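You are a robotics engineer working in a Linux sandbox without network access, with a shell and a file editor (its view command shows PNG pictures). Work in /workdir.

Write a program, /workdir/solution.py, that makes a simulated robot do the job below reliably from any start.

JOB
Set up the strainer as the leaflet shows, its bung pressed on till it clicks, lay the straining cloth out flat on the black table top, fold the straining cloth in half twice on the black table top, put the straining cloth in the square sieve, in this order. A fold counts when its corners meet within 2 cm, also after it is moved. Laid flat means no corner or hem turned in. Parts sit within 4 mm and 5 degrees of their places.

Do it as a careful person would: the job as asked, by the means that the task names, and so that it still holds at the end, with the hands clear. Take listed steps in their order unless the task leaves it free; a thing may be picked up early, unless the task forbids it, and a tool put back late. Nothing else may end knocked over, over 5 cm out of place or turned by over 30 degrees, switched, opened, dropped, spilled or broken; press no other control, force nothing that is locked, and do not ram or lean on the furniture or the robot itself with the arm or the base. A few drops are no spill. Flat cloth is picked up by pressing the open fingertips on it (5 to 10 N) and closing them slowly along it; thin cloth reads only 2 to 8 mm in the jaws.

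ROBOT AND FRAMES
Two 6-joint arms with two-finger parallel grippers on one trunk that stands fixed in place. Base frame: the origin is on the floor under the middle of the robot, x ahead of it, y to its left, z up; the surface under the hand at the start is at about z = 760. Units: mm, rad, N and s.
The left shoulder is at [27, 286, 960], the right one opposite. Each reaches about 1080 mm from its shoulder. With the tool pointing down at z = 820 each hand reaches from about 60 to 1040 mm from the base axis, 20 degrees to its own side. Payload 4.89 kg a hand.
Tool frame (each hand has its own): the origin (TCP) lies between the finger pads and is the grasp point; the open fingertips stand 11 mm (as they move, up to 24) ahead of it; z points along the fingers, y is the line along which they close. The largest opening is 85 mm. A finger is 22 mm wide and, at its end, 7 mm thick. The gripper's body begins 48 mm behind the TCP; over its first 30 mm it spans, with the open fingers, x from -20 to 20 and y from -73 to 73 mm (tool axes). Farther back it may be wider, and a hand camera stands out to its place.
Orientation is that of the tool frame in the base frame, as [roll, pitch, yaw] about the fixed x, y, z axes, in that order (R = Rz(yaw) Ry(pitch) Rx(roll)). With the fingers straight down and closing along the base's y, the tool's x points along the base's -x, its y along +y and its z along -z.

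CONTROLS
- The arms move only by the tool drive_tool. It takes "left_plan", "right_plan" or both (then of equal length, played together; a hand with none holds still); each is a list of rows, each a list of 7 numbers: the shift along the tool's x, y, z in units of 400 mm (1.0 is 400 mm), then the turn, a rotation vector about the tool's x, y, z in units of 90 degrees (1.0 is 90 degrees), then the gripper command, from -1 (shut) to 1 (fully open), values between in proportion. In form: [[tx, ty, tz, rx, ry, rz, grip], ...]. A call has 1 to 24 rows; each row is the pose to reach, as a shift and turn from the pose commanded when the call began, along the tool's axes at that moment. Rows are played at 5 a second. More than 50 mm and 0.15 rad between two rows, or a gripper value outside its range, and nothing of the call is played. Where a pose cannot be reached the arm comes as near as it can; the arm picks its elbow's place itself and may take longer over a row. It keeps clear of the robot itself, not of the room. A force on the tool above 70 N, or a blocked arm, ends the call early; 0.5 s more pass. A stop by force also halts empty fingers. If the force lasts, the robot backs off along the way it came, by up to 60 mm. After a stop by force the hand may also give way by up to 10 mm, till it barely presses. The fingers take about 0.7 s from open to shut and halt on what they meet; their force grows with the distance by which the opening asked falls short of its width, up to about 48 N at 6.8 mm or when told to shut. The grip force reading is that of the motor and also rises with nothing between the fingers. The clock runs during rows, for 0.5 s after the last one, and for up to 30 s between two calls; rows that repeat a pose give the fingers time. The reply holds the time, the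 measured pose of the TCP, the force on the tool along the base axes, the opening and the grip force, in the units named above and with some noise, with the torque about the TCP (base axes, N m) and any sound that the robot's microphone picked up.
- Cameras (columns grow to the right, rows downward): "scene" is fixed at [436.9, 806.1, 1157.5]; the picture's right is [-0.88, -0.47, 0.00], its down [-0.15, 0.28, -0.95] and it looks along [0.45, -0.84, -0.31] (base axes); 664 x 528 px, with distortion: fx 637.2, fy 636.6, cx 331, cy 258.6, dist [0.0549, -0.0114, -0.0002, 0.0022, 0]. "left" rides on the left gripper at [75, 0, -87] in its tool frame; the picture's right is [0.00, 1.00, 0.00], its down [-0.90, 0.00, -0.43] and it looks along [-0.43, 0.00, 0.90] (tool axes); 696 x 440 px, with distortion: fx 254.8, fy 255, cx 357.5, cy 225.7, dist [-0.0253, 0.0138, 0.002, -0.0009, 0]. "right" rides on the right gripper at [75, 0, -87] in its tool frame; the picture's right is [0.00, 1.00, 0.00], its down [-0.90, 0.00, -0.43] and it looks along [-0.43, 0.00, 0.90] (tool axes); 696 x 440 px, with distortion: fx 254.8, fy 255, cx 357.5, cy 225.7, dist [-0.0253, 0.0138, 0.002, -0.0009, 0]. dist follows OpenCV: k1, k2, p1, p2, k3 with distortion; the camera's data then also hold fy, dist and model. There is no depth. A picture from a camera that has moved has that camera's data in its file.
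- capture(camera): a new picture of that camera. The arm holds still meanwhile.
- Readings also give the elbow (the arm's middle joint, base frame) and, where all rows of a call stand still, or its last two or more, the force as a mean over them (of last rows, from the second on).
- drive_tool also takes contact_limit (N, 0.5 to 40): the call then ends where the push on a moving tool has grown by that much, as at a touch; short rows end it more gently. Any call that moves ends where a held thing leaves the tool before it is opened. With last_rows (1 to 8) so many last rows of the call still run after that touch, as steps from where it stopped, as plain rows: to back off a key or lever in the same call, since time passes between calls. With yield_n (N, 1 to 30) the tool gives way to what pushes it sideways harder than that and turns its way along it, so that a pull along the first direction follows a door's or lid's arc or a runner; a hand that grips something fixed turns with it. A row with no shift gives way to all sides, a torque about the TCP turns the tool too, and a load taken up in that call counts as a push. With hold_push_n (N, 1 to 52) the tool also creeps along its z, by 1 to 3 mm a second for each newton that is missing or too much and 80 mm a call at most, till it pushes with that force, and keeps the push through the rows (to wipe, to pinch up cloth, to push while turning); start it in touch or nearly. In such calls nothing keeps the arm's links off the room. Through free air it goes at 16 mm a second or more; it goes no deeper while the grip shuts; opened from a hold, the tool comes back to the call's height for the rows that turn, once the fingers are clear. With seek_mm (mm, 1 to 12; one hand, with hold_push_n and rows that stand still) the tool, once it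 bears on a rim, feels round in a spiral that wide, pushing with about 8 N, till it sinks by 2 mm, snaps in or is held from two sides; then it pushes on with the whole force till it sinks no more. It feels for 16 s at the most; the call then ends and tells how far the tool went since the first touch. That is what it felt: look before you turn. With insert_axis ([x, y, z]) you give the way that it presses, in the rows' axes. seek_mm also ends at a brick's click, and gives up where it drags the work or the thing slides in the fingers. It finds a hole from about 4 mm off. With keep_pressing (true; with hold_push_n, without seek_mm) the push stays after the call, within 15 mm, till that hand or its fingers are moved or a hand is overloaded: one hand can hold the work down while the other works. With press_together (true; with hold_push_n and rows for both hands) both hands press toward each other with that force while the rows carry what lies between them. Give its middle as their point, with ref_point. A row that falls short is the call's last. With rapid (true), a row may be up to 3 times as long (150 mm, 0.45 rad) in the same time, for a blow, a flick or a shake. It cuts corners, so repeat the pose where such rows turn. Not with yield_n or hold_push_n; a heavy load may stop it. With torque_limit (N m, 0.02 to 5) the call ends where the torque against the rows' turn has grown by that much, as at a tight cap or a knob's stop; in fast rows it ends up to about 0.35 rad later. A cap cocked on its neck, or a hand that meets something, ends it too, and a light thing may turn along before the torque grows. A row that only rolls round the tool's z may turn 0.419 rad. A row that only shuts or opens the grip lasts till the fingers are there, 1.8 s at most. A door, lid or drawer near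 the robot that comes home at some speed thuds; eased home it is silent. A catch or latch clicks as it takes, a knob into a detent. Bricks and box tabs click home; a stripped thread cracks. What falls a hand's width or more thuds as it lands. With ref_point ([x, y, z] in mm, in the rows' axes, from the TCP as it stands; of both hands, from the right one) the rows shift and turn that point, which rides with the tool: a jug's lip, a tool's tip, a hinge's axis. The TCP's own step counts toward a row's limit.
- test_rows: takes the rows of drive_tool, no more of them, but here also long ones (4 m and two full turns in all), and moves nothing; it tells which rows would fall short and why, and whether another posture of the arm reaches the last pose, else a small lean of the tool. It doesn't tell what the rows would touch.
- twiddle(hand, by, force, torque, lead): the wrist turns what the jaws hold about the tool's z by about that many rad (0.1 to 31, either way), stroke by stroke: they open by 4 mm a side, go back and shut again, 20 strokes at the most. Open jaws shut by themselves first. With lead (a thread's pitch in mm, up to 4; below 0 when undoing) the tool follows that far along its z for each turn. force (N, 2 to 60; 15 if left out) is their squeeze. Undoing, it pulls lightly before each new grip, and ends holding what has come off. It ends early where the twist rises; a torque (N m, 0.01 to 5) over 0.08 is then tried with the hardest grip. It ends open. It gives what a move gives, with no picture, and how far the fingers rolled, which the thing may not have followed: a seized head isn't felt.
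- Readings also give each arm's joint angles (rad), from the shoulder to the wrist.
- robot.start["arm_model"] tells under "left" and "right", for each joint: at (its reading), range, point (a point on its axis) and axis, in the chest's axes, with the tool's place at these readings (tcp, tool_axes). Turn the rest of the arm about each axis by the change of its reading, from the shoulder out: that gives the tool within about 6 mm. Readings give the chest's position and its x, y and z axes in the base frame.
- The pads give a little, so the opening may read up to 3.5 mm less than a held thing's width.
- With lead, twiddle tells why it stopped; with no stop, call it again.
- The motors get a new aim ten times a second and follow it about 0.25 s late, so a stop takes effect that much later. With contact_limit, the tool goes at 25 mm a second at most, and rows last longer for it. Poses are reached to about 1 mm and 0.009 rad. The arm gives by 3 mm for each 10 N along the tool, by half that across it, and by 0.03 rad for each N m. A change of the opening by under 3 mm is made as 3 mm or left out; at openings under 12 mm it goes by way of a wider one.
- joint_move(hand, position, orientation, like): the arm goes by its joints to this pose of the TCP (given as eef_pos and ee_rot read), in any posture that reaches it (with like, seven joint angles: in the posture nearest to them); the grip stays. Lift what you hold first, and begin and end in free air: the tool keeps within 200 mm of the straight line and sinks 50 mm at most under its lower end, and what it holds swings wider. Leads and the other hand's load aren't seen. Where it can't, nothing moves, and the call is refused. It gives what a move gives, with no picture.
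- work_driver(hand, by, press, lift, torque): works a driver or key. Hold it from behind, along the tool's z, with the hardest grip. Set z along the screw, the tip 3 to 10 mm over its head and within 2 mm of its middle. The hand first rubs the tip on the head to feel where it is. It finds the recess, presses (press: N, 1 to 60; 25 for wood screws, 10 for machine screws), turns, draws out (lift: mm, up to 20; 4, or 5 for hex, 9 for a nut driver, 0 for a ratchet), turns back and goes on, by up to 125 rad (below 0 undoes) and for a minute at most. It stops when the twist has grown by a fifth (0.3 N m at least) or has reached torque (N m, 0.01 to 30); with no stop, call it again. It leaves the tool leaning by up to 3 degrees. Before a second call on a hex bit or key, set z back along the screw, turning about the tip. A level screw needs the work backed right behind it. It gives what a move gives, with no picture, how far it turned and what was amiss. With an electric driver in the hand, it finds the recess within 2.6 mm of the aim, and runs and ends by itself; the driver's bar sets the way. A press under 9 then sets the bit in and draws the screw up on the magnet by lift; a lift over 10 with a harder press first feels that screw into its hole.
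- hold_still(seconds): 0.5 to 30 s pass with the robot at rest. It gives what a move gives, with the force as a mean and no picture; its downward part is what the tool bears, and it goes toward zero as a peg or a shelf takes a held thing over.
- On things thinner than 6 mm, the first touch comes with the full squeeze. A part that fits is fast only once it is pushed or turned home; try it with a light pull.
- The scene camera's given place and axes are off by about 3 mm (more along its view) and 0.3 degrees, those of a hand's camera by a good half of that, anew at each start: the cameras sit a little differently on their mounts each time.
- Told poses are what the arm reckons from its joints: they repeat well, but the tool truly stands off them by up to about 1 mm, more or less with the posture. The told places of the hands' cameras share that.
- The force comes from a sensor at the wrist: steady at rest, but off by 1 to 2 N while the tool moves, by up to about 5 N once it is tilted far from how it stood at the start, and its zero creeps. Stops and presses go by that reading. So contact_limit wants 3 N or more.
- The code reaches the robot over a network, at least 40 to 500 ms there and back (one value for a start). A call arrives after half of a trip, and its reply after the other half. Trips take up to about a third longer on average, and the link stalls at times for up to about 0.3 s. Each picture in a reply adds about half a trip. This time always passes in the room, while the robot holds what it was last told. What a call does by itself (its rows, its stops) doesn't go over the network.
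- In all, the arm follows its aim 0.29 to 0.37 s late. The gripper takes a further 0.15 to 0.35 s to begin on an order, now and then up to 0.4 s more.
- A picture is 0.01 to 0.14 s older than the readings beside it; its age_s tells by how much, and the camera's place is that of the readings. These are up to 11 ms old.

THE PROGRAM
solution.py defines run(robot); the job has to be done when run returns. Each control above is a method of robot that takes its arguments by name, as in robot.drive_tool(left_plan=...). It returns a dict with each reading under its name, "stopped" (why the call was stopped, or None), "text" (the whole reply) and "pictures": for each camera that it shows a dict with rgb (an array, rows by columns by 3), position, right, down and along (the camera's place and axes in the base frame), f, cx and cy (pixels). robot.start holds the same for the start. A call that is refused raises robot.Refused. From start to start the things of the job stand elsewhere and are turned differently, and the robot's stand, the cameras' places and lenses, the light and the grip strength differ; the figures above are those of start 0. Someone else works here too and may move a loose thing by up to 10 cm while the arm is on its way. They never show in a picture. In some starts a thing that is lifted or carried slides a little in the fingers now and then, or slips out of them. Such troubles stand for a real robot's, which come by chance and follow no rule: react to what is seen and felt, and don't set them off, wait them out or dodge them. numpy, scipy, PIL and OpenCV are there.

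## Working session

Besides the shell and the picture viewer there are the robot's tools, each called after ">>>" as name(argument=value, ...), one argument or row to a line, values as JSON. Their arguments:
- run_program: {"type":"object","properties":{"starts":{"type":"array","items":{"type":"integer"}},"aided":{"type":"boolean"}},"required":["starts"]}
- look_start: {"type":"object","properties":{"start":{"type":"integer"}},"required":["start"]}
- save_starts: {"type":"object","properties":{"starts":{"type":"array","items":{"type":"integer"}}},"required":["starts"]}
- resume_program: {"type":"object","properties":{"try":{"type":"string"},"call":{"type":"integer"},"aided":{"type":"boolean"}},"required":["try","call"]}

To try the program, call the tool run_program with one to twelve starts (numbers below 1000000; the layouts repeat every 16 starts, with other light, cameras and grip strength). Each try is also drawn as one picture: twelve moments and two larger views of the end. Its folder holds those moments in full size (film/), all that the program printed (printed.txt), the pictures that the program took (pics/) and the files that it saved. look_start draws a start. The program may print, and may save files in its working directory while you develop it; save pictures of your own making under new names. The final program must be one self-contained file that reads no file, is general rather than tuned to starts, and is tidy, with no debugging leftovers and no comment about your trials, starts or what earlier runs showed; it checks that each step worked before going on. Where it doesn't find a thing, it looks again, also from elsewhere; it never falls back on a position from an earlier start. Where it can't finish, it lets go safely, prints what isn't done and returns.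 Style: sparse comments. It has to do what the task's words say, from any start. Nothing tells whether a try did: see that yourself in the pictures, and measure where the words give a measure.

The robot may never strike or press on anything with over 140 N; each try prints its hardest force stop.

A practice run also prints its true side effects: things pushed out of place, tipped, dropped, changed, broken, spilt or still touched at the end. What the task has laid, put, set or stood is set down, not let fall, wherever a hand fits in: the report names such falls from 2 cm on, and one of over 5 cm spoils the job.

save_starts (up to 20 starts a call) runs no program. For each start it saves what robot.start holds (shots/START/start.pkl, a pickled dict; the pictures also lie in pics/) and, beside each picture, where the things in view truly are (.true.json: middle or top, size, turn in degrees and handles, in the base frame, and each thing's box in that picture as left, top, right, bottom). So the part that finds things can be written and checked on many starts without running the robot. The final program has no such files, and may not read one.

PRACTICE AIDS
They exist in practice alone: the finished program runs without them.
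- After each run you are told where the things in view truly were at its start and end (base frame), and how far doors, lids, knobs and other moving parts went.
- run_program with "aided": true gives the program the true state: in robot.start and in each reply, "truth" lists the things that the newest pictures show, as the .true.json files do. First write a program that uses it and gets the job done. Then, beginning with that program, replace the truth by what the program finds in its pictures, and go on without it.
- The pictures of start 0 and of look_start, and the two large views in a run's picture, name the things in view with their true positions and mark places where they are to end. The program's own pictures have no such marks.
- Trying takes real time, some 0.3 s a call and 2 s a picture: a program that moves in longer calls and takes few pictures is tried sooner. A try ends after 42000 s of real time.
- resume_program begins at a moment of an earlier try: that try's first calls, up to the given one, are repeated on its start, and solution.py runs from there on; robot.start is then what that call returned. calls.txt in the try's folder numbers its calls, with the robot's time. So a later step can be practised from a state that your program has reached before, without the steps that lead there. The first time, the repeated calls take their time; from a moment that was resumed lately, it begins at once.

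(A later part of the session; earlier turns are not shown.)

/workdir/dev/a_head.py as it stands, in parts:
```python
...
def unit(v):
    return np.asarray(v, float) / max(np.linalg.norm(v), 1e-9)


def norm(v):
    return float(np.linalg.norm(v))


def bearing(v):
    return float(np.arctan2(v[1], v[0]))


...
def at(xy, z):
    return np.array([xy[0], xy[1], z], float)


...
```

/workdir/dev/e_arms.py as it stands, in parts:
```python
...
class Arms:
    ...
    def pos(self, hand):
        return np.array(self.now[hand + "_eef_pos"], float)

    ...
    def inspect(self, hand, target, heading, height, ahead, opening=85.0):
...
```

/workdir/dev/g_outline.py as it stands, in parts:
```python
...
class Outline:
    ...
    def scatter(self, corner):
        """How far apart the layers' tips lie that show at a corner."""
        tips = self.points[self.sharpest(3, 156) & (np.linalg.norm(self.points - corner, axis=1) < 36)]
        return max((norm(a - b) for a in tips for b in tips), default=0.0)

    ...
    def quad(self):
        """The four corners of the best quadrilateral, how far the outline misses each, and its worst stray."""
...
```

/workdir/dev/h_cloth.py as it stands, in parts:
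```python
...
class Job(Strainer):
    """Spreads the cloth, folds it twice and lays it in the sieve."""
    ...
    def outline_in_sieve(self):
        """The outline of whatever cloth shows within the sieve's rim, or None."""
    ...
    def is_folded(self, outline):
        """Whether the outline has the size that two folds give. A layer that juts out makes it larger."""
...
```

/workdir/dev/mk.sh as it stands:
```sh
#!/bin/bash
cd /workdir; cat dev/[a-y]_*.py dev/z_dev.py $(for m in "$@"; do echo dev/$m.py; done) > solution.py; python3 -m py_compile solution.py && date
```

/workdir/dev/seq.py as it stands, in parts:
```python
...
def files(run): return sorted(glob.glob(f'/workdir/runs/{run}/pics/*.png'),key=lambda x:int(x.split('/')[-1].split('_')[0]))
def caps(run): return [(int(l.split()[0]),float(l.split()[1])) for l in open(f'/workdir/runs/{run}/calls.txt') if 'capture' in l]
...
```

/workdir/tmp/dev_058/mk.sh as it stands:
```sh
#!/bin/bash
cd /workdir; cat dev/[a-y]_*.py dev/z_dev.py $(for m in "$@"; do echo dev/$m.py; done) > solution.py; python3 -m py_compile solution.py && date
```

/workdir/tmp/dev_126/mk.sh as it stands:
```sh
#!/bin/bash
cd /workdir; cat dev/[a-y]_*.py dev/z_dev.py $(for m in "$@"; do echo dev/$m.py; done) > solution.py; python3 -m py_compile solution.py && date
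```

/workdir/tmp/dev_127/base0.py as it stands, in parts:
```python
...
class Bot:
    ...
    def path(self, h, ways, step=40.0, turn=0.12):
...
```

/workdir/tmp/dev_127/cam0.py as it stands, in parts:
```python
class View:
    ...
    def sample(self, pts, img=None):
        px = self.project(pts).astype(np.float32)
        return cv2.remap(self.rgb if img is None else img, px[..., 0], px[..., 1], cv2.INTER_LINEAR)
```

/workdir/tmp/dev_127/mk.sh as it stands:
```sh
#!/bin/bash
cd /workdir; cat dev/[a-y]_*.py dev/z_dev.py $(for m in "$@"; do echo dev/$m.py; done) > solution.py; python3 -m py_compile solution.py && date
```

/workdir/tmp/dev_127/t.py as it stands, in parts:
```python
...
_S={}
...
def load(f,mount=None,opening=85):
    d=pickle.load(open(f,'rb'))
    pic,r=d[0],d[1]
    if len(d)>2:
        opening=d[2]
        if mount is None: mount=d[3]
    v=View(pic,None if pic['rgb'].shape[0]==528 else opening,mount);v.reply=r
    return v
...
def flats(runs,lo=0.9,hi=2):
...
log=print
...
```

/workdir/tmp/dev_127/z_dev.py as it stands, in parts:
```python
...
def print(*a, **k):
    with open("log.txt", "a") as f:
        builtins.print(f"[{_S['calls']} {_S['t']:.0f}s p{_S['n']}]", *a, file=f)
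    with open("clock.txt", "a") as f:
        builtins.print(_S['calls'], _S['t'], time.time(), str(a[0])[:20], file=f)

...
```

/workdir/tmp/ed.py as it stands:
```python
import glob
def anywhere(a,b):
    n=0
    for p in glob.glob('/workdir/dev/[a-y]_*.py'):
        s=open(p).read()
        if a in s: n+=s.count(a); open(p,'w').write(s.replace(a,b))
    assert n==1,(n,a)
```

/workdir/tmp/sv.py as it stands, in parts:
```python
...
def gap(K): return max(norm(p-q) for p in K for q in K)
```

```bash
cd /workdir; cat > tmp/e1.py <<'EOF'
exec(open('/workdir/tmp/ed.py').read())
anywhere('''    def hem(self, corner, sense):''','''    def inner_edge(self, corner, along, across):
        """The contrast of the clearest straight edge that runs well inside a hem, where a layer falls short of it."""
        light, contrasts = np.log(self.views[0].grey.astype(np.float32) + 10), []
        x, depth = np.arange(8, 70.0)[:, None, None], np.arange(6, 50, 0.5)
        for slope in np.linspace(-0.25, 0.25, 21):
            level = self.views[0].sample(light, at(corner, self.z) + x * at(along, 0) + (depth[:, None] + slope * x) * at(across, 0))
            fine, coarse = (ndimage.gaussian_filter1d(level, sigma, axis=1, order=1) for sigma in (2, 6))
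            contrasts.append(np.abs(np.median(fine - coarse, axis=0))[(depth > 17) & (depth + 70 * slope > 8)].max())
        return 2000 * max(contrasts)

    def hem(self, corner, sense):''')
anywhere('''    def outline_in_sieve(self):
        """The outline of whatever cloth shows within the sieve's rim, or None."""
        _S["tag"] = "sieve"
        view = self.arms.inspect("left", self.sieve[:3], bearing(self.sieve[:3] - self.arms.base["left"]), 290, 75)
''','''    def outline_in_sieve(self, aim, height, ahead):
        """The outline of whatever cloth shows within the sieve's rim, or None."""
        _S["tag"] = "sieve"
        view = self.arms.inspect("left", aim, bearing(self.sieve[:3] - self.arms.base["left"]), height, ahead)
''')
anywhere('''            outline = self.outline_in_sieve()
''','''            outline = self.outline_in_sieve(self.sieve, 290, 75)
''')
EOF
python3 tmp/e1.py && dev/mk.sh m8 && cat > tmp/q1.py <<'EOF'
exec(open('/workdir/tmp/sv.py').read())
class A: pass
for name,v,sv,K in cases:
    job=Job.__new__(Job); job.sieve=sv; job.arms=A(); job.arms.inspect=lambda *a: v; job.arms.base={'left':np.array([60,420,0.])}
    o=job.outline_in_sieve(sv,1,1)
    if o is None: print(name,None); continue
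    c,b,st=o.quad()
    k=int(np.argmin(np.linalg.norm(c-K.mean(0)[:2],axis=1)))
    a,bb=unit(c[k-1]-c[k]),unit(c[(k+1)%4]-c[k])
    job.crease=at(unit(c[k-1]-c[k]),0)
    import io,contextlib
    with contextlib.redirect_stdout(io.StringIO()): f=job.is_folded(o)
    print(name,'gap %.0f'%gap(K),'scatter %.1f'%o.scatter(c[k]),'edge %.1f %.1f'%(o.inner_edge(c[k],a,bb),o.inner_edge(c[k],bb,a)),f,'cut %.2f'%o.cut.mean(), 'h %.0f'%(v.pos[2]-819))
EOF
dev/py < tmp/q1.py
```

```text
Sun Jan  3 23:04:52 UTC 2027
1008 gap 11 scatter 0.0 edge 6.0 5.8 True cut 0.00 h 315
1009 gap 22 scatter 27.2 edge 3.7 17.5 True cut 0.00 h 315
1011 gap 26 scatter 28.0 edge 4.0 40.7 True cut 0.00 h 316
1013 gap 7 scatter 0.0 edge 2.2 3.6 True cut 0.00 h 315
1014 gap 21 scatter 21.2 edge 2.7 6.5 True cut 0.00 h 315
1015 gap 13 scatter 0.0 edge 5.6 3.6 True cut 0.00 h 316
1016 gap 7 scatter 0.0 edge 4.9 3.7 True cut 0.00 h 315
1017 gap 19 scatter 15.4 edge 6.5 11.1 True cut 0.00 h 315
1019 gap 19 scatter 0.0 edge 5.4 3.7 True cut 0.00 h 316
115s gap 42 scatter 0.0 edge 3.3 6.4 False cut 0.00 h 316
115c gap 42 scatter 0.0 edge 3.3 13.9 False cut 0.22 h 208
116s gap 65 scatter 0.0 edge 3.4 7.1 False cut 0.00 h 317
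116c gap 65 scatter 0.0 edge 5.4 18.0 False cut 0.20 h 209
117s gap 20 scatter 0.0 edge 3.5 4.1 True cut 0.00 h 321
117c gap 20 scatter 0.0 edge 4.2 5.4 False cut 0.23 h 210
118s gap 10 scatter 13.7 edge 4.7 4.1 True cut 0.00 h 314
118c gap 10 scatter 11.1 edge 5.3 4.5 False cut 0.22 h 206
39s gap 14 scatter 13.0 edge 4.4 5.6 True cut 0.00 h 320
39c gap 14 scatter 14.6 edge 5.0 5.9 False cut 0.22 h 212
40s gap 62 scatter 0.0 edge 4.0 105.4 False cut 0.00 h 314
40c gap 62 scatter 32.8 edge 4.1 155.3 False cut 0.18 h 213
48s gap 35 scatter 35.3 edge 4.0 19.5 False cut 0.00 h 313
48c gap 35 scatter 37.0 edge 5.4 45.7 False cut 0.23 h 207
48s gap 12 scatter 0.0 edge 2.2 2.4 True cut 0.00 h 313
48c gap 12 scatter 0.0 edge 3.4 4.3 False cut 0.14 h 211
128s gap 26 scatter 0.0 edge 3.4 3.8 True cut 0.00 h 311
129s gap 83 scatter 13.6 edge 2.3 7.7 False cut 0.00 h 316
132s gap 19 scatter 17.8 edge 5.1 4.4 False cut 0.00 h 317
135s gap 18 scatter 17.4 edge 3.2 3.8 False cut 0.00 h 316
139s gap 71 scatter 9.7 edge 46.3 12.1 False cut 0.21 h 316
141s gap 13 scatter 0.0 edge 3.4 4.5 True cut 0.00 h 316
143s gap 9 scatter 0.0 edge 5.1 4.9 True cut 0.00 h 318
```

```bash
cd /workdir; cat dev/m8.py | head -8; sed -n 1,60p dev/t.py; grep -h -B1 "JUDGED" runs/126_start*/printed.txt | grep -v "^--" | cut -c1-150 | head -70
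```

```text
CLOTH_ROUNDS = 16

_is_folded = Job.is_folded
def _is_folded2(job, outline):
    ok = _is_folded(job, outline)
    arms = job.arms
    if arms.robot.truth and outline.area < 0.33 * CLOTH_SIDE ** 2:
import sys,glob,json,pickle,time
sys.path.insert(0,'/workdir/dev')
for _f in sorted(glob.glob('/workdir/dev/[a-y]_*.py')): exec(compile(open(_f).read(),_f,'exec'))
from mont import mont
_S={}
np.set_printoptions(precision=2,suppress=True,linewidth=200)
def load(f,mount=None,opening=85):
    d=pickle.load(open(f,'rb'))
    pic,r=d[0],d[1]
    if len(d)>2:
        opening=d[2]
        if mount is None: mount=d[3]
    v=View(pic,None if pic['rgb'].shape[0]==528 else opening,mount);v.reply=r
    return v
def things(r,name): return [t for t in r['truth'] if t['name']==name and 'centre' in t]
def bgr(v): return v.rgb[...,::-1].copy()
def dots(im,px,col=(0,0,255),r=1):
    for p in np.atleast_2d(px):
        if np.isfinite(p).all(): cv2.circle(im,(int(p[0]*16),int(p[1]*16)),r*16,col,-1,cv2.LINE_AA,4)
    return im
class Run:
    def __init__(s,d):
        s.d=d if '/' in d else glob.glob(f'/workdir/runs/{d}')[0]
        s.meta=pickle.load(open(s.d+'/meta.pkl','rb'));s.files=sorted(glob.glob(s.d+'/pics/*.png'),key=lambda f:int(f.split('/')[-1].split('_')[0]))[-len(s.meta):]
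    def __len__(s): return len(s.meta)
    def __getitem__(s,n):
        n=n-1 if n>0 else n
        m=s.meta[n];pic=dict(m['pic']);pic['rgb']=cv2.imread(s.files[n])[...,::-1]
        v=View(pic,m['opening'],m['mount']);v.meta=m;v.truth=m['truth'];return v
    def show(s,ns,out='/workdir/tmp/a.png',cols=3,scale=.7):
        ims=[]
        for n in ns:
            im=cv2.imread(s.files[n-1 if n>0 else n]);cv2.putText(im,f'p{n}',(5,22),0,.8,(0,255,255),2);ims.append(im)
        mont(ims,out,cols,scale)
def topview(v,c,half=230,step=1.6,z=762):
    g=Grid((c[0]-half,c[1]-half),(c[0]+half,c[1]+half),step)
    im=np.ascontiguousarray(v.sample(v.rgb,g.plane(z))[::-1,::-1,::-1])
    to=lambda xy:(np.array(g.shape)-1-g.cell(xy))[...,::-1]
    return im,to
def sheet(pattern,tags,out='/workdir/tmp/a.png',cols=6,half=230,step=1.8,centre=None):
    ims=[]
    runs=sorted(glob.glob('/workdir/runs/'+pattern),key=lambda d:(d.split('/')[-1][:3],int(d.split('start')[-1])))
    for tag in tags:
        for d in runs:
            r=Run(d)
            for n,m in enumerate(r.meta):
                if m.get('tag')==tag:
                    v=r[n+1];t=[t for t in (v.truth or []) if t['name']=='straining cloth']
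                    if m['cam']=='scene':
                        c=v.project(np.array(t[0]['centre'])).astype(int);s=int(half/step)
                        im=cv2.getRectSubPix(bgr(v),(2*s,2*s),(float(c[0]),float(c[1])))
                    else:
                        im,to=topview(v,t[0]['centre'] if t else centre,half,step)
                        for i,k in enumerate(t[0]['own_corners'] if t else []):
                            p=to(v.on_plane(v.project(np.array(k)),762));dots(im,p,(0,0,255),2);cv2.putText(im,str(i),(int(p[0])+3,int(p[1])-3),0,.45,(255,0,0),1)
                    cv2.putText(im,f"{d.split('start')[-1]} {tag} p{n+1}",(3,14),0,.45,(0,255,255),1);ims.append(im)
    mont(ims,out,cols,1)
def table_of(r):
    views=[r[n] for n in range(1,5)]
    b=Bench.__new__(Bench);b.table=Table();t=b.table
```

```bash
cd /workdir; sed -n 60,170p dev/t.py
```

```text
    b=Bench.__new__(Bench);b.table=Table();t=b.table
    pan=search_pan(views);t.find_top(views);t.find_board(views);t.find_leaflet(views);b.set_pan(pan);t.trim_top()
    return t
def cloth_truth(v):
    t=[t for t in (v.truth or []) if t['name']=='straining cloth']
    return t[0] if t else None
def story(d,out='/workdir/tmp/a.png',cols=6,step=2.2,first=1,half=250,ret=False):
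    r=Run(d);ims=[];last=None
    for n,m in enumerate(r.meta):
        if n+1<first or not m.get('tag'): continue
        v=r[n+1];t=cloth_truth(v)
        if t is None: continue
        im,to=topview(v,t['centre'],half,step)
        for i,k in enumerate(t['own_corners']):
            p=to(v.on_plane(v.project(np.array(k)),762));dots(im,p,(0,0,255),2);cv2.putText(im,str(i),(int(p[0])+3,int(p[1])-3),0,.45,(255,0,0),1)
        cv2.putText(im,f"{d.split('start')[-1]} {m['tag']} p{n+1} {t['lies_open']}",(3,14),0,.45,(0,255,255),1);ims.append(im)
    if ret: return ims
    mont(ims,out,cols,1)
def stories(run,starts,cols=9,step=2.6,half=220,out='/workdir/tmp/a.png'):
    ims=[]
    for s in starts:
        r=Run(f'{run}_start{s}');a=[];last=None
        for n,m in enumerate(r.meta):
            if m.get('tag') not in ('see','sieve'): continue
            v=r[n+1];t=cloth_truth(v)
            if t is None: continue
            K=np.array(t['own_corners'])
            if last is not None and np.abs(K-last).max()<4: continue
            last=K
            im,to=topview(v,t['centre'],half,step)
            for i,k in enumerate(K):
                p=to(v.on_plane(v.project(k),762));dots(im,p,(0,0,255),2);cv2.putText(im,str(i),(int(p[0])+3,int(p[1])-3),0,.4,(255,0,0),1)
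            cv2.putText(im,f"{s} p{n+2} {t['lies_open']}",(3,12),0,.4,(0,255,255),1);a.append(im)
        if a: ims+=a+[np.zeros_like(a[0])]*((-len(a))%cols)
    mont(ims,out,cols,1)
import os
def fake_job(d):
    """A Job with the table of a run, and a robot that only records."""
    r=Run(d);st=pickle.load(open(r.d+'/state.pkl','rb')) if os.path.exists(r.d+'/state.pkl') else None
    class Rb:
        class Refused(Exception): pass
        start=dict(r.meta[-1]['now'],arm_model={"left": {"point": [[60, 420, 0]]}, "right": {"point": [[60, -420, 0]]}})
        def test_rows(s,**k): return {'text':''}
    job=Job(Rb())
    if st:
        job.table.__dict__.update(st['table']|{'grid':job.table.grid});job.pan,job.sieve=st['pan'],st['sieve'];job.table.edge=job.table.grid.xy[job.table.top][:,0].min()-4
    return r,job
def flats(runs,lo=0.9,hi=2):
    for d in runs:
        r,job=fake_job(d)
        if job.sieve is None: continue
        for n,m in enumerate(r.meta):
            if m.get('tag')=='see' and m['cam']=='left' and n+1<len(r):
                t=cloth_truth(r[n+1])
                if t and lo<t['lies_open']<hi:
                    job.cloth=at(t['centre'],TABLE);o=job.outline_in([r[n+1],r[n+2]])
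                    if o: yield d,n+1,r,job,o,t
def crops(d,ns=None,size=240,out='/workdir/tmp/a.png',cols=4,px=340):
    r=Run(d);ims=[]
    for n in ns or range(1,len(r)+1):
        v=r[n];t=cloth_truth(v)
        if t is None: continue
        c=v.project(np.array(t['centre']))
        im=cv2.resize(cv2.getRectSubPix(bgr(v),(size,size),(float(c[0]),float(c[1]))),(px,px),interpolation=cv2.INTER_CUBIC);cv2.putText(im,f"p{n} {v.meta.get('tag')}",(3,14),0,.5,(0,255,255),1);ims.append(im)
    mont(ims,out,cols,1)
def tipcrops(d,ns,size=130,px=260,cols=5,out='/workdir/tmp/a.png'):
    r=Run(d);ims=[]
    for n in ns:
        v=r[n];t=cloth_truth(v);K=np.array(t['own_corners']);c=v.project(K.mean(0))
        im=cv2.resize(cv2.getRectSubPix(bgr(v),(size,size),(float(c[0]),float(c[1]))),(px,px),interpolation=cv2.INTER_CUBIC)
        for i,k in enumerate(K):
            p=(v.project(k)-c)*px/size+px/2;dots(im,p,(0,0,255),2);cv2.putText(im,str(i),(int(p[0])+3,int(p[1])-3),0,.4,(255,0,0),1)
        cv2.putText(im,f"p{n} {v.meta.get('tag')}",(3,14),0,.5,(0,255,255),1);ims.append(im)
    mont(ims,out,cols,1)
log=print
LAYOUTS={0:'086_start80',1:'086_start81',2:'086_start82',3:'086_start83',4:'079_start68',5:'086_start85',6:'079_start70',7:'071_start55',8:'079_start72',9:'079_start73',11:'079_start75',12:'084_start44',14:'059_start46',15:'086_start95'}
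def peek(*a): return None
tip_log=state=peek
LAYOUTS.update({10:'096_start106',13:'096_start109',1:'096_start97',2:'096_start98',9:'096_start105',12:'096_start108'})
def kin_job(d):
    """A Job whose arms just go where they are told; job.worst keeps the least slack, gap and clearance."""
    r,job=fake_job(d);arms=job.arms;job.worst={};job.span=270
    job.table.things.pop('cloth',None)
    if hasattr(job,'mark_heads'): job.mark_heads()
    def put(h,p,R,w):
        arms.now=dict(arms.now);arms.now[h+'_eef_pos']=list(p);arms.now[h+'_ee_rot']=list(Rotation.from_matrix(R).as_euler('xyz'))
        arms.now[h+'_gripper_width']=max(w,4.0);arms.asked[h]=w;arms.now[h+'_grasp_force']=40
    def note(k,v):
        import inspect
        fn=[f.function for f in inspect.stack() if f.function in ('reach_for','hang_pair','lay','fold','scoop','carry_in','smooth','unpinch','press','withdraw','draw_out','see_cloth','touch')]
        key=(k,fn[0] if fn else '?');job.worst[key]=min(job.worst.get(key,1e9),v)
    def play(paths,**o):
        H=job.table.heights(('cloth','board'));H[H<=TABLE]-=50;n=max(map(len,paths.values()));w=dict(slack=1e9,gap=1e9,clear=1e9);hit=False
        for k in range(n):
            for h,path in paths.items():
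                p,R,op=path[min(k,len(path)-1)];put(h,p,R,op)
                w['slack']=min(w['slack'],arms.slack(h,p,R));w['clear']=min(w['clear'],arms.clearance(p,R,gripper_points(op),H))
            w['gap']=min(w['gap'],arms.gap({},15))
            if o.get('contact_limit')==3.5 and norm(arms.tip('left')-arms.tip('right'))>job.span: hit=True;break
            if o.get('contact_limit')==4 and min(arms.clearance(arms.pos(h),arms.rot(h),gripper_points(arms.asked[h]),H*0+TABLE) for h in paths)<0: hit=True;break
        for k,v in w.items(): note(k,v)
        return hit
    arms.play=play;arms.rest=lambda *a:None
    for h in HANDS: put(h,*arms.home(h),85.0)
    return job
def bad(job):
    out={k:round(v) for k,v in job.worst.items() if v<{'slack':0,'gap':30,'clear':0}[k[0]]};job.worst.clear();return out
def shot(s,h):
    st=pickle.load(open(f'/workdir/shots/{s}/start.pkl','rb'))
    v=View(st['pictures'][h],st[h+'_gripper_width']);t=json.load(open(f'/workdir/shots/{s}/pics/000_{h}.true.json'));v.truth=t if isinstance(t,list) else t.get('things',t);return v
SHOTS=lambda:sorted(int(d.split('/')[-1]) for d in glob.glob('/workdir/shots/*'))
```

```bash
cd /workdir; cat > tmp/q2.py <<'EOF'
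from t import *
import io,contextlib
for d in sorted(glob.glob('/workdir/runs/12[67]_start*')):
    try: it=list(flats([d],0.15,0.34))
    except Exception as e: print(d,e); continue
    for d,n,r,job,o,t in it:
        K=np.array(t['own_corners']); g=max(norm(p-q) for p in K for q in K)
        if g>70: continue
        c,b,st=o.quad()
        k=int(np.argmin(np.linalg.norm(c-K.mean(0)[:2],axis=1)))
        a,bb=unit(c[k-1]-c[k]),unit(c[(k+1)%4]-c[k])
        job.crease=at(a,0)
        with contextlib.redirect_stdout(io.StringIO()): f=job.is_folded(o)
        print(d[-12:],n,'gap %.0f'%g,'crease',a.round(1),'scatter %.1f %.1f'%(o.scatter(c[k]),o.scatter(c[(k+1)%4])),'edge %.1f %.1f'%(o.inner_edge(c[k],a,bb),o.inner_edge(c[k],bb,a)),f)
EOF
dev/py < tmp/q2.py
```

```text
126_start113 75 gap 7 crease [ 0.3 -1. ] scatter 0.0 0.0 edge 1.5 1.1 True
126_start113 82 gap 8 crease [ 0.2 -1. ] scatter 25.4 0.0 edge 3.1 3.3 True
126_start113 89 gap 7 crease [ 0.1 -1. ] scatter 0.0 0.0 edge 3.2 3.0 True
126_start113 96 gap 6 crease [ 0.1 -1. ] scatter 0.0 0.0 edge 3.7 2.8 True
126_start113 103 gap 6 crease [ 0. -1.] scatter 0.0 0.0 edge 2.6 2.1 True
126_start115 83 gap 14 crease [-0. -1.] scatter 9.8 0.0 edge 2.6 2.8 True
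126_start116 73 gap 13 crease [ 0.1 -1. ] scatter 0.0 0.0 edge 5.2 4.0 True
126_start116 129 gap 14 crease [ 0.2 -1. ] scatter 0.0 0.0 edge 3.4 4.3 True
126_start117 85 gap 9 crease [ 0. -1.] scatter 9.8 35.6 edge 2.9 3.0 True
126_start117 92 gap 9 crease [ 0. -1.] scatter 0.0 0.0 edge 3.2 3.0 True
126_start118 98 gap 12 crease [ 0.3 -0.9] scatter 13.4 0.0 edge 3.7 4.0 True
126_start121 78 gap 10 crease [-0. -1.] scatter 0.0 0.0 edge 2.3 3.0 True
126_start121 85 gap 10 crease [-0.1 -1. ] scatter 0.0 33.4 edge 3.5 2.4 True
126_start121 92 gap 10 crease [-0.1 -1. ] scatter 0.0 0.0 edge 2.4 2.9 True
126_start121 99 gap 10 crease [-0.1 -1. ] scatter 0.0 0.0 edge 2.4 3.0 True
126_start121 106 gap 10 crease [-0.1 -1. ] scatter 0.0 0.0 edge 1.3 1.7 True
/126_start39 75 gap 10 crease [ 0.4 -0.9] scatter 9.9 0.0 edge 6.9 4.0 True
/126_start40 142 gap 11 crease [ 0.5 -0.9] scatter 0.0 0.0 edge 4.4 4.1 True
/126_start40 180 gap 23 crease [ 0.5 -0.8] scatter 13.4 0.0 edge 4.0 8.1 False
/126_start40 185 gap 62 crease [ 1.  -0.1] scatter 17.3 0.0 edge 6.1 7.6 False
/126_start40 187 gap 63 crease [ 1.  -0.2] scatter 0.0 0.0 edge 23.7 4.5 False
/126_start48 75 gap 14 crease [ 0. -1.] scatter 13.0 0.0 edge 1.5 1.1 True
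/126_start48 111 gap 14 crease [ 0. -1.] scatter 0.0 0.0 edge 1.2 4.7 True
/126_start58 100 gap 47 crease [ 0.1 -1. ] scatter 36.5 0.0 edge 5.0 37.6 False
127_start128 83 gap 10 crease [-0. -1.] scatter 11.7 0.0 edge 2.2 1.8 True
127_start129 81 gap 10 crease [ 0.2 -1. ] scatter 11.7 0.0 edge 2.4 2.5 True
127_start132 87 gap 7 crease [-0.1 -1. ] scatter 0.0 0.0 edge 3.2 4.3 True
127_start135 73 gap 17 crease [ 0.3 -1. ] scatter 17.2 0.0 edge 8.3 2.6 True
127_start139 102 gap 12 crease [ 0.2 -1. ] scatter 0.0 0.0 edge 4.1 4.9 True
127_start140 99 gap 18 crease [ 0.1 -1. ] scatter 13.4 23.9 edge 1.3 1.2 False
127_start141 85 gap 17 crease [-0. -1.] scatter 9.9 0.0 edge 3.9 5.8 True
127_start143 68 gap 15 crease [ 0.5 -0.9] scatter 0.0 0.0 edge 4.5 3.9 True
```

```bash
cd /workdir; grep -H -A1 "STATE shut" runs/12[67]_start*/printed.txt | grep -v "^--" | sed 's/runs\///; s/printed.txt//' | cut -c1-170 | head -60; grep -n -A3 "def holds" dev/e_arms.py; head -5 runs/129_start1018/calls.txt | cut -c1-200; cat runs/129_start1018/printed.txt | cut -c1-150 | sort | uniq -c
```

```text
35:    def holds(self, hand):
36-        squeezes = self.asked[hand] == 0 or self.now[hand + "_grasp_force"] > 8
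37-        return squeezes and self.width(hand) > self.asked[hand] + 0.4
38-
1 2.0 s drive_tool
2 2.3 s capture
3 2.8 s capture
4 5.5 s drive_tool
5 5.8 s capture
      1 Stopped: no success with the cloth. Not done: spread the cloth, fold it twice and put it in the sieve.
      1 the cloth: the fingers didn't get hold of the cloth
     10 the cloth: the left hand can't get there
     10 while lifting clear: the left hand can't get there
     10 while setting the cloth down: the left hand can't get there
```

```bash
cd /workdir; sed -n 1,240p dev/e_arms.py
```

```text
# ---------------------------------------------------------------- the arms

def gripper_points(opening):
    """Points on the skin of the gripper and its camera, in the tool's frame."""
    w, tip = opening / 2, tip_length(opening)
    layers = [(tip, 11, w, w + 7), (tip - 22, 12, w, w + 14), (tip - 44, 16, w, w + 26), (tip - 62, 20, 0, max(w + 31, 52))]
    points = [[x, s * y, z] for z, half, inner, outer in layers for s in (-1, 1)
              for x in (-half, 0, half) for y in np.linspace(inner, outer, 3)]
    ring = np.array([toward(a) for a in np.arange(12) * np.pi / 6])
    camera = box_corners((50, 75, 98), (-24, 0, 24), (-72, -115))
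    return np.vstack([points, ring * 44 - UP * 75, ring * 46 - UP * 140, ring * 62 - UP * 200, camera])


class Arms:
    def __init__(self, robot, table):
        self.robot, self.table = robot, table
        self.now = robot.start
        self.asked = {h: 85.0 if self.width(h) > 83 else self.width(h) for h in HANDS}
        self.mount = {h: np.zeros(6) for h in HANDS}
        self.load = {h: np.zeros((0, 3)) for h in HANDS}
        self.sounds, self.trail = "", []
        chest = np.array(robot.start["chest position"], float)
        self.base = {h: chest + robot.start["arm_model"][h]["point"][0] for h in HANDS}

    def pos(self, hand):
        return np.array(self.now[hand + "_eef_pos"], float)

    def rot(self, hand):
        return Rotation.from_euler("xyz", self.now[hand + "_ee_rot"]).as_matrix()

    def width(self, hand):
        return self.now[hand + "_gripper_width"]

    def holds(self, hand):
        squeezes = self.asked[hand] == 0 or self.now[hand + "_grasp_force"] > 8
        return squeezes and self.width(hand) > self.asked[hand] + 0.4

    def tip(self, hand):
        return self.pos(hand) + self.rot(hand)[:, 2] * tip_length(self.width(hand))

    def force(self, hand):
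        return np.array(self.now[hand + "_ft_force"], float)

    def look(self, camera):
        pic = self.robot.capture(camera=camera)["pictures"][camera]
        return View(pic, self.width(camera), self.mount[camera]) if camera in HANDS else View(pic)

    def rest(self, seconds=0.5):
        self.now = self.robot.hold_still(seconds=seconds)

    def azimuth(self, hand, p, R):
        """The direction of the arm's plane."""
        wrist = p - 242 * R[:, 2] - self.base[hand]
        aside = np.arcsin(min(133 / max(norm(wrist[:2]), 1), 1))
        return bearing(wrist) + (aside if hand == "left" else -aside)

    def slack(self, hand, p, R):
        """How many mm, roughly, the pose lies within the arm's reach; below 0 if outside."""
        wrist = p - 242 * R[:, 2] - self.base[hand]
        azimuth = self.azimuth(hand, p, R)
        out, across = toward(azimuth), toward(azimuth + np.pi / 2)
        elbow_side = wrist - 100 * unit(np.cross(R[:, 2], across))
        span = np.hypot(elbow_side @ out, elbow_side[2])
        twist = abs(wrap(heading_of(R) - azimuth))
        shoulder = self.base[OTHER[hand]] - self.base[hand] + [37, 133 if hand == "left" else -133, 0]
        trunk = min(norm(wrist[:2]) - BODY_CLEAR, norm((wrist - shoulder)[:2]) - 150, wrist[0] - 50)
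        return min(803 - span, span - 200, trunk, 400 * (2.9 - twist))

    def balls(self, hand, p, R):
        """The hand, wrist and forearm as balls: x, y, z and radius."""
        azimuth = self.azimuth(hand, p, R)
        out, across = toward(azimuth), toward(azimuth + np.pi / 2)
        wrist = p - 242 * R[:, 2]
        link = wrist - 104 * unit(np.cross(R[:, 2], across))
        cuff = link + across * (135 if hand == "left" else -135)
        reach = cuff - self.base[hand]
        rise = np.arctan2(reach[2], reach @ out) + np.arccos(min((norm(reach) ** 2 + 26961) / (850 * norm(reach)), 1))
        elbow = self.base[hand] + 425 * (out * np.cos(rise) + UP * np.sin(rise))
        camera = p + R @ CAMERA_AT
        parts = [(p + R @ [0, 22, 0], p + R @ [0, -22, 0], 14), (p + R @ [0, 48, -55], p + R @ [0, -48, -55], 26),
                 (camera, camera, 24), (p - 95 * R[:, 2], wrist - 20 * R[:, 2], 43),
                 (wrist, link, LINK_RADIUS), (link, cuff, LINK_RADIUS), (cuff, elbow, LINK_RADIUS + 1)]
        return np.vstack([np.linspace(np.r_[a, r], np.r_[b, r], int(norm(b - a) / 25) + 2) for a, b, r in parts])

    def gap(self, poses, leeway=0.0):
        """The least distance between the arms; a hand without a pose stays where it is. Between the two grippers the leeway is added."""
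        a, b = (self.balls(h, *poses.get(h, (self.pos(h), self.rot(h)))[:2]) for h in HANDS)
        distances = np.linalg.norm(a[:, None, :3] - b[:, :3], axis=2) - a[:, None, 3] - b[:, 3]
        return float((distances + leeway * np.outer(a[:, 3] < LINK_RADIUS, b[:, 3] < LINK_RADIUS)).min())

    def least_gap(self, paths, leeway=0.0):
        return min(self.gap(dict(zip(paths, poses)), leeway) for poses in zip(*paths.values()))

    def clearance(self, p, R, points, heights):
        world = p + points @ R.T
        return float((world[:, 2] - self.table.grid.value(heights, world, TABLE)).min())

    def plans(self, paths):
        plans = {}
        for hand, path in paths.items():
            p0, R0, rotvec, rows = self.pos(hand), self.rot(hand), np.zeros(3), []
            for p, R, opening in path:
                short = Rotation.from_matrix(R0.T @ R).as_rotvec()
                rotvec = min((short, short - 2 * np.pi * unit(short)), key=lambda v, last=rotvec: norm(v - last))
                rows.append(np.r_[R0.T @ (p - p0) / 400, rotvec / (np.pi / 2), np.clip(opening / 42.5 - 1, -1, 1)].tolist())
            plans[hand + "_plan"] = rows
        return plans

    def reaches(self, ways):
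        """Whether the hands can go through these waypoints together."""
        paths = self.rows(ways, 40.0, 0.16)
        if self.least_gap(paths) < min(ARM_GAP - 6, self.gap({}) - 1):
            return False
        count = max(len(path) for path in paths.values())
        picks = np.unique(np.linspace(0, count - 1, 24).round().astype(int))
        try:
            reply = self.robot.test_rows(**self.plans({h: [path[k] for k in picks] for h, path in paths.items()}))
        except self.robot.Refused:
            return False
        return "fall short" not in reply["text"]

    def play(self, paths, **options):
        """Runs lists of (position, rotation, opening). True if a touch ended them."""
        count = max(len(path) for path in paths.values())
        for first in range(0, count, 24):
            part = {hand: [path[min(k, len(path) - 1)] for k in range(first, min(first + 24, count))]
                    for hand, path in paths.items()}
            plans = self.plans(part)
            self.trail = self.trail[-11:] + [{hand: [(self.pos(hand), self.rot(hand))] for hand in HANDS}]
            self.asked.update({hand: rows[-1][2] for hand, rows in part.items()})
            try:
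                self.now = self.robot.drive_tool(**plans, **options)
            except self.robot.Refused as refusal:
                self.rest()
                raise Mishap(f"a move was refused: {refusal}")
            self.sounds += " ".join(line for line in self.now["text"].splitlines() if line.startswith("heard"))
            why = self.now["stopped"]
            if why and ("as much as was asked" in why or "seek_mm" in options):
                return True
            if why:
                raise (Slipped if "left the tool" in why else Mishap)(why)
            for hand, path in paths.items():
                goal = path[min(first + 24, len(path)) - 1][0]
                short = any(key.startswith(hand + " hand out of reach") for key in self.now)
                if short and norm(self.pos(hand) - goal) > (10 if first + 24 >= count else 25):
                    raise Mishap(f"the {hand} hand can't get there")
        return False

    def rows(self, ways, step, angle=0.13):
        """Even rows through each hand's waypoints (position, rotation, opening); None keeps a value."""
        paths = {hand: [] for hand in ways}
        last = {hand: (self.pos(hand), self.rot(hand), self.asked[hand]) for hand in ways}
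        for stage in zip(*ways.values()):
            legs, count = {}, 1
            for hand, way in zip(ways, stage):
                p0, R0, _ = last[hand]
                way = (*way, None, None)[:3]
                p, R, opening = (old if new is None else new for old, new in zip(last[hand], way))
                p = np.asarray(p, float)
                a0, a1 = self.azimuth(hand, p0, R0), self.azimuth(hand, p, R)
                swing = wrap(heading_of(R) - a1) - wrap(heading_of(R0) - a0) + wrap(a1 - a0)
                tilt = Rotation.from_matrix(R0.T @ turn(-UP * swing) @ R).as_rotvec()
                legs[hand], last[hand] = (p0, R0, p, swing, tilt, opening), (p, R, opening)
                count = max(count, norm(p - p0) / step, np.hypot(swing, norm(tilt)) / angle)
            count = int(np.ceil(count))
            for hand, (p0, R0, p, swing, tilt, opening) in legs.items():
                paths[hand] += [(p0 + (p - p0) * f, turn(UP * swing * f) @ R0 @ turn(tilt * f), opening)
                                for f in np.arange(1, count + 1) / count]
        return paths

    def move_all(self, ways, step=44.0, **options):
        return self.play(self.rows(ways, step), **options)

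    def move(self, hand, p=None, R=None, opening=None, step=44.0, **options):
        return self.move_all({hand: [(p, R, opening)]}, step, **options)

    def settle(self, hand, p, R):
        for _ in range(3):
            if norm(self.pos(hand) - p) < 0.45 and Rotation.from_matrix(R.T @ self.rot(hand)).magnitude() < 0.0025:
                return
            self.move(hand, p, R)

    def jaws(self, hand, opening):
        self.play({hand: [(self.pos(hand), self.rot(hand), opening)] * 3})

    def route(self, hand, p, R, opening=None, margin=18.0):
        """Waypoints up, across at the least height that clears everything, and down."""
        p0, R0 = self.pos(hand), self.rot(hand)
        opening = self.asked[hand] if opening is None else opening
        points = np.vstack([gripper_points(max(opening, self.width(hand))), self.load[hand]])
        heights = self.table.heights(margin=12)
        level = self.rows({hand: [(at(p, p0[2]), R)]}, 20.0)[hand]
        z = p0[2] + margin - min(self.clearance(q, Q, points, heights) for q, Q, _ in level + [(p0, R0, 0)])
        if z <= min(p0[2], p[2]):
            return [(p0, R0), (p, R, opening), (p,)]
        return [(at(p0, max(z, p0[2])), R0), (at(p, max(z, p[2])), R, opening), (p,)]

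    def travel(self, hand, p, R, opening=None, step=44.0):
        self.give_way(OTHER[hand], p)
        self.move_all({hand: self.route(hand, p, R, opening)}, step)
        if norm(self.pos(hand) - p) > 4:
            self.move(hand, p, R, step=step)
        if norm(self.pos(hand) - p) > 8:
            raise Mishap(f"the {hand} hand doesn't get to its place")

    def home(self, hand):
        return at(self.base[hand] + [380, 40 if hand == "left" else -40, 0], TABLE + 270), down()

    def park(self, hand):
        if norm(self.pos(hand) - self.home(hand)[0]) > 20:
            self.move_all({hand: self.route(hand, *self.home(hand), margin=40)})

    def back_off(self):
        """Where the arms have come too close, they go back the way they came."""
        if self.gap({}) < ARM_GAP:
            for ways in self.trail[::-1]:
                self.move_all(ways, 15.0)
                if self.gap({}) > 3 * ARM_GAP:
                    break

    def part(self):
        """Steps the hands away from each other while the arms are close."""
        heights = self.table.heights(("cloth",), 12)
        steps = [40 * unit(step) for step in itertools.product((-1, 0, 1), (-1, 0, 1), (0, 1)) if any(step)]
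        for _ in range(8):
            if self.gap({}) > 2 * ARM_GAP:
                return
            poses = [(hand, self.pos(hand) + step, self.rot(hand)) for hand in HANDS for step in steps]
            free = [(hand, p, R) for hand, p, R in poses
                    if self.slack(hand, p, R) > 0 and self.clearance(p, R, gripper_points(self.width(hand)), heights) > 0]
            with suppress(Mishap, ValueError):
                self.move(*max(free, key=lambda pose: self.gap({pose[0]: pose[1:]})), step=15.0)

    def give_way(self, hand, p):
        """Parks an idle hand that is near where the other one is going."""
        side = 1 if hand == "left" else -1
        inner = min(side * self.pos(hand)[1], side * self.base[hand][1])
        if not self.holds(hand) and inner - max(side * p[1], side * self.pos(OTHER[hand])[1]) < 330:
            self.park(hand)
```

```bash
cd /workdir; cat tmp/k3.py; cat dev/seq.py; grep -h "STATE" runs/126_start*/printed.txt | head -3; ls runs/126_start113 | head; grep -h "shut" runs/12[67]_start*/*.txt | head -40 | cut -c1-160
```

```text
import sys
log=lambda *a:None
from scipy.spatial.distance import cdist
for L in range(16):
  for dy in (0,):
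    job=kin_job(LAYOUTS[L]);arms=job.arms;job.span=266
    r=job.runways((312,312),80,np.pi+np.radians([0,8,-8,16,-16,25,-25]))[0]
    c=square(r.centre,bearing(r.way)+dy,312)
    def free():
        held=at(arms.tip("right"),TABLE)
        along, inward = -job.crease, np.cross(job.crease, UP)
        arms.look=lambda h:type("V",(),dict(grey=np.ones(3),sample=lambda s,*a:np.zeros(4)))()
        arms.inspect("left", job.cloth, 0.0, 420, 75)
        k=held+along*HEM_OUT-inward*GRIP_IN
        job.doubled_outline=lambda v:([k,k+inward*312],0)
        return k,k+inward*312
    job.free_corners=free
    job.is_bare=lambda *a:True
    out=[]
    def wrapf(name):
        f=getattr(job,name)
        def g(*a,**k):
            v=f(*a,**k); b={k[0]:v for k,v in bad(job).items()}
            if b: out.append((name,b))
            return v
        setattr(job,name,g)
    for n in ('fold_once','release_crease','grip_corner','turn_over','grip_fold','put_in_sieve'): wrapf(n)
    try:
        job.fold_twice(c,np.zeros(4))
        job.two_layers=2;arms.look=lambda h:None
        arms.move_all({h: arms.route(h,*(arms.eye_pose(h,job.cloth+[0,s*115,0],0.0,440,95) or arms.home(h)),85.0) for h,s in zip(HANDS,(1,-1))});bad(job)
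        cc=square(job.cloth,bearing(job.crease),156)
        job.put_in_sieve(cc)
    except Mishap as e: out.append(('FAIL',str(e)))
    print(L,dy,job.cloth[:2].round(),round(bearing(job.crease),2),out)
import glob, cv2, numpy as np, json, sys
def files(run): return sorted(glob.glob(f'/workdir/runs/{run}/pics/*.png'),key=lambda x:int(x.split('/')[-1].split('_')[0]))
def caps(run): return [(int(l.split()[0]),float(l.split()[1])) for l in open(f'/workdir/runs/{run}/calls.txt') if 'capture' in l]
def sheet(run,t0,t1,out='/workdir/tmp/a.png',w=348,cols=4,most=24):
    F=files(run); C=caps(run); F=F[len(F)-len(C):]
    ims=[]
    for f,(n,t) in zip(F,C):
        if t0<=t<=t1:
            im=cv2.resize(cv2.imread(f),(w,w*440//696),interpolation=cv2.INTER_AREA); j=json.load(open(f[:-4]+'.json'))
            cv2.putText(im,f"c{n} {t:.0f}s {f.split('/')[-1][:-4]} {[round(x) for x in j['position']]}",(3,12),0,.4,(0,255,255),1); ims.append(im)
    ims=ims[:most]; ims+=[ims[0]*0]*(-len(ims)%cols)
    cv2.imwrite(out,np.vstack([np.hstack(ims[i:i+cols]) for i in range(0,len(ims),cols)]))
if __name__=='__main__': sheet(sys.argv[1],float(sys.argv[2]),float(sys.argv[3]),*sys.argv[4:5])
calls.txt
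clock.txt
film
film.png
log.txt
meta.pkl
pics
printed.txt
solution.py
state.pkl
285 593.6 1798975033.1144376 STATE shut
[285 594s p69] STATE shut ([(2.1, [633, 18, 23]), (1.5, [529, -17, 27])], [[663, 13, 37], [662, 13, 38], [557, 293, 12], [560, 293, 6]], 'gap', 300)
336 649.3 1798974494.4775257 STATE shut
[336 649s p77] STATE shut ([(2.1, [552, -72, 22]), (2.1, [441, -74, 27])], [[579, -86, 34], [573, -83, 33], [574, 214, 2], [578, 217, 1]], 'gap', 304)
259 564.6 1798974064.024996 STATE shut
563 1297.0 1798978384.103536 STATE shut
[259 565s p67] STATE shut ([(1.9, [567, -55, 23]), (1.9, [459, -69, 27])], [[545, 230, 1], [542, 232, 1], [591, -68, 41], [589, -67, 40]], 'gap', 306)
[563 1297s p123] STATE shut ([(1.9, [568, -56, 22]), (1.9, [460, -72, 27])], [[598, -70, 34], [546, 235, 1], [544, 237, 2], [593, -66, 38]], 'gap', 313)
348 773.6 1798975686.4444382 STATE shut
[348 774s p79] STATE shut ([(2.2, [552, -74, 22]), (2.2, [441, -75, 27])], [[575, -88, 36], [577, -92, 42], [578, 214, 3], [577, 212, 2]], 'gap', 308)
441 930.2 1798976018.861087 STATE shut
[441 930s p92] STATE shut ([(1.9, [610, 21, 23]), (1.9, [510, -16, 27])], [[642, 15, 38], [637, 12, 41], [539, 297, 5], [535, 298, 1]], 'gap', 306)
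282 549.3 1798974162.4609957 STATE shut
[282 549s p72] STATE shut ([(2.2, [529, -100, 22]), (2.2, [423, -95, 27])], [[560, 189, 2], [558, 187, 1], [558, -121, 32], [556, -114, 39]], 'gap', 311)
280 593.5 1798974081.672882 STATE shut
[280 594s p69] STATE shut ([(2.1, [530, -73, 22]), (2.3, [426, -107, 27])], [[453, 210, 3], [560, -80, 26], [561, -83, 35], [457, 209, 3]], 'gap', 313)
455 901.9 1798975705.6550207 STATE shut
642 1298.4 1798977845.8791 STATE shut
[455 902s p136] STATE shut ([(2.0, [591, -6, 21]), (2.0, [499, -61, 28])], [[473, 257, 2], [473, 251, 1], [626, -9, 37], [619, -5, 42]], 'gap', 308)
[642 1298s p174] STATE shut ([(2.0, [593, -5, 21]), (2.0, [497, -59, 27])], [[620, -5, 43], [478, 254, 1], [472, 261, 1], [623, -5, 35]], 'gap', 307)
276 566.4 1798974281.687371 STATE shut
447 936.5 1798976524.8195276 STATE shut
[276 566s p69] STATE shut ([(2.0, [552, -72, 22]), (2.0, [443, -72, 27])], [[576, 218, 4], [580, -87, 32], [578, -83, 43], [578, 214, 5]], 'gap', 306)
[447 936s p105] STATE shut ([(2.0, [551, -76, 23]), (2.4, [443, -72, 27])], [[572, -90, 36], [578, 212, 2], [578, 214, 6], [575, -87, 34]], 'gap', 305)
444 947.0 1798976502.6549835 STATE shut
[444 947s p91] STATE shut ([(2.1, [540, -126, 22]), (2.1, [427, -134, 27])], [[520, 167, 1], [564, -135, 30], [563, -147, 42], [546, 141, 10]], 'gap', 319)
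327 708.2 1798981952.6849124 STATE shut
[327 708s p77] STATE shut ([(2.0, [550, -72, 23]), (2.0, [441, -73, 27])], [[574, 217, 5], [578, -80, 39], [578, -83, 43], [578, 217, 6]], 'gap', 302)
319 636.2 1798982064.7344737 STATE shut
[319 636s p75] STATE shut ([(2.0, [614, -4, 22]), (2.0, [504, -25, 28])], [[644, -13, 34], [637, -17, 38], [590, 284, 11], [589, 285, 8]], 'gap', 307)
334 637.0 1798981501.0762882 STATE shut
[334 637s p81] STATE shut ([(2.0, [584, -53, 22]), (1.7, [478, -49, 28])], [[614, -64, 34], [612, -63, 38], [610, 242, 10], [614, 237, 1]], 'gap', 306)
273 534.1 1798980840.9093342 STATE shut
[273 534s p67] STATE shut ([(1.9, [518, -67, 22]), (1.5, [416, -100, 26])], [[445, 216, 4], [550, -75, 30], [550, -78, 37], [448, 211, 3]], 'gap', 313)
306 651.1 1798981434.425104 STATE shut
322 682.4 1798981654.9842558 STATE shut
338 713.5 1798981861.4676452 STATE shut
[306 651s p78] STATE shut ([(1.5, [527, -94, 22]), (2.1, [423, -97, 27])], [[505, -146, 3], [561, -111, 39], [562, 184, 1], [556, 164, 4]], 'gap', 334)
[322 682s p83] STATE shut ([(1.5, [528, -92, 23]), (2.1, [427, -94, 28])], [[504, -146, 3], [567, -107, 37], [562, 184, 1], [556, 164, 4]], 'gap', 335)
[338 714s p88] STATE shut ([(1.5, [532, -93, 22]), (2.1, [431, -91, 27])], [[505, -145, 3], [566, -106, 34], [562, 184, 1], [556, 164, 4]], 'gap', 333)
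```

```bash
cd /workdir; python3 - <<'EOF'
import sys,json; sys.path.insert(0,'dev')
from seq import *
run='129_start1018'
F=files(run); C=caps(run); F=F[len(F)-len(C):]
last=None;ev=[]
for f,(n,t) in zip(F,C):
    p=[round(x) for x in json.load(open(f[:-4]+'.json'))['position']]
    if p==last and 'left' in f and p[2]>1170: ev.append((n,t,f,p))
    last=p
for e in ev: print(e)
L=open(f'runs/{run}/calls.txt').read().splitlines()
n=ev[0][0]
print(' | '.join(L[n-3:n+16]))
EOF
```

```text
(303, 679.9, '/workdir/runs/129_start1018/pics/349_left.png', [413, -6, 1180])
(362, 825.2, '/workdir/runs/129_start1018/pics/412_left.png', [412, -4, 1181])
(420, 970.5, '/workdir/runs/129_start1018/pics/473_left.png', [413, -6, 1180])
(539, 1256.0, '/workdir/runs/129_start1018/pics/597_left.png', [412, -4, 1180])
(597, 1408.1, '/workdir/runs/129_start1018/pics/657_left.png', [413, -3, 1180])
(680, 1601.9, '/workdir/runs/129_start1018/pics/742_left.png', [413, -5, 1181])
(738, 1754.7, '/workdir/runs/129_start1018/pics/802_left.png', [412, -5, 1180])
(846, 2000.8, '/workdir/runs/129_start1018/pics/913_left.png', [414, -4, 1180])
(938, 2214.5, '/workdir/runs/129_start1018/pics/1007_left.png', [412, -6, 1181])
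(996, 2367.2, '/workdir/runs/129_start1018/pics/1066_left.png', [413, -5, 1180])
301 676.7 s capture | 302 679.6 s drive_tool | 303 679.9 s capture | 304 683.0 s drive_tool | 305 685.7 s drive_tool | 306 687.6 s drive_tool | 307 693.3 s drive_tool | 308 695.7 s drive_tool | 309 698.6 s drive_tool | 310 699.9 s drive_tool | 311 700.2 s capture | 312 702.3 s drive_tool | 313 704.2 s drive_tool | 314 705.5 s hold_still | 315 707.5 s drive_tool | 316 708.8 s hold_still | 317 710.1 s drive_tool | 318 712.5 s drive_tool | 319 714.6 s drive_tool
```

```bash
cd /workdir; python3 - <<'EOF'
import sys,json; sys.path.insert(0,'dev')
from seq import *
ims=[]
for run in ('129_start1018','129_start1019'):
    F=files(run); C=caps(run); F=F[len(F)-len(C):]
    last=None;ev=[]
    for i,(f,(n,t)) in enumerate(zip(F,C)):
        p=[round(x) for x in json.load(open(f[:-4]+'.json'))['position']]
        if p==last and 'left' in f and p[2]>1170: ev.append((n,t,i))
        last=p
    L=open(f'runs/{run}/calls.txt').read().splitlines()
    for n,t,i in ev:
        T=[float(l.split()[1]) for l in L[n-1:n+14]]
        p=[round(x) for x in json.load(open(F[i+1][:-4]+'.json'))['position']]
        print(n,' '.join(f"{l.split()[3][0]}{b-a:.1f}" for l,a,b in zip(L[n:n+14],T,T[1:])),p)
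        if p[2]<1000: ims.append(cv2.imread(F[i+1])[100:440,130:590])
ims=ims[:9]; ims+=[ims[0]*0]*(-len(ims)%3)
cv2.imwrite('tmp/a.png',np.vstack([np.hstack(ims[i:i+3]) for i in range(0,len(ims),3)]))
EOF
```

```text
303 d3.1 d2.7 d1.9 d5.7 d2.4 d2.9 d1.3 c0.3 d2.1 d1.9 h1.3 d2.0 h1.3 d1.3 [465, -219, 861]
362 d2.8 d2.5 d1.7 d5.8 d2.3 d2.6 d1.3 d1.9 d1.9 h1.3 d1.9 h1.3 d1.3 d2.4 [392, 107, 1201]
420 d2.7 d2.9 d1.7 d5.7 d2.0 d2.9 d1.4 d1.9 d1.9 h1.3 d1.3 h1.3 d1.4 d2.4 [392, 104, 1202]
539 d2.7 d3.9 d1.9 d6.6 d2.3 d2.7 d1.4 d1.9 d1.7 h1.3 d1.4 h1.3 d1.3 d2.5 [392, 105, 1199]
597 d2.7 d2.7 d1.7 d5.8 d2.0 d2.6 d1.3 c0.3 d2.0 d2.0 h1.3 d1.3 h1.3 d1.4 [463, -218, 861]
680 d2.9 d2.5 d1.8 d5.7 d2.2 d3.0 d1.3 d2.0 d2.1 h1.3 d1.9 h1.3 d1.4 d2.3 [393, 104, 1199]
738 d2.7 d2.5 d1.8 d5.7 d2.1 d2.5 d1.4 c0.2 d2.1 d1.9 h1.2 d1.3 h1.4 d1.3 [462, -218, 861]
846 d3.0 d2.5 d1.8 d5.7 d2.1 d2.9 d1.3 d2.0 d1.9 h1.3 d1.9 h1.3 d1.3 d2.4 [391, 105, 1200]
938 d2.9 d2.5 d1.7 d5.7 d1.9 d3.0 d1.4 d1.9 d2.0 h1.2 d2.0 h1.3 d1.3 d2.4 [392, 105, 1200]
996 d2.8 d2.6 d1.7 d5.8 d2.1 d2.7 d1.3 d1.9 d2.0 h1.3 d1.3 h1.3 d1.3 d2.4 [391, 105, 1201]
369 d2.8 d2.5 d2.1 d5.6 d2.2 d2.4 d1.3 d2.0 d2.3 d1.5 h1.3 d1.7 h1.2 d1.3 [386, 151, 1201]
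```

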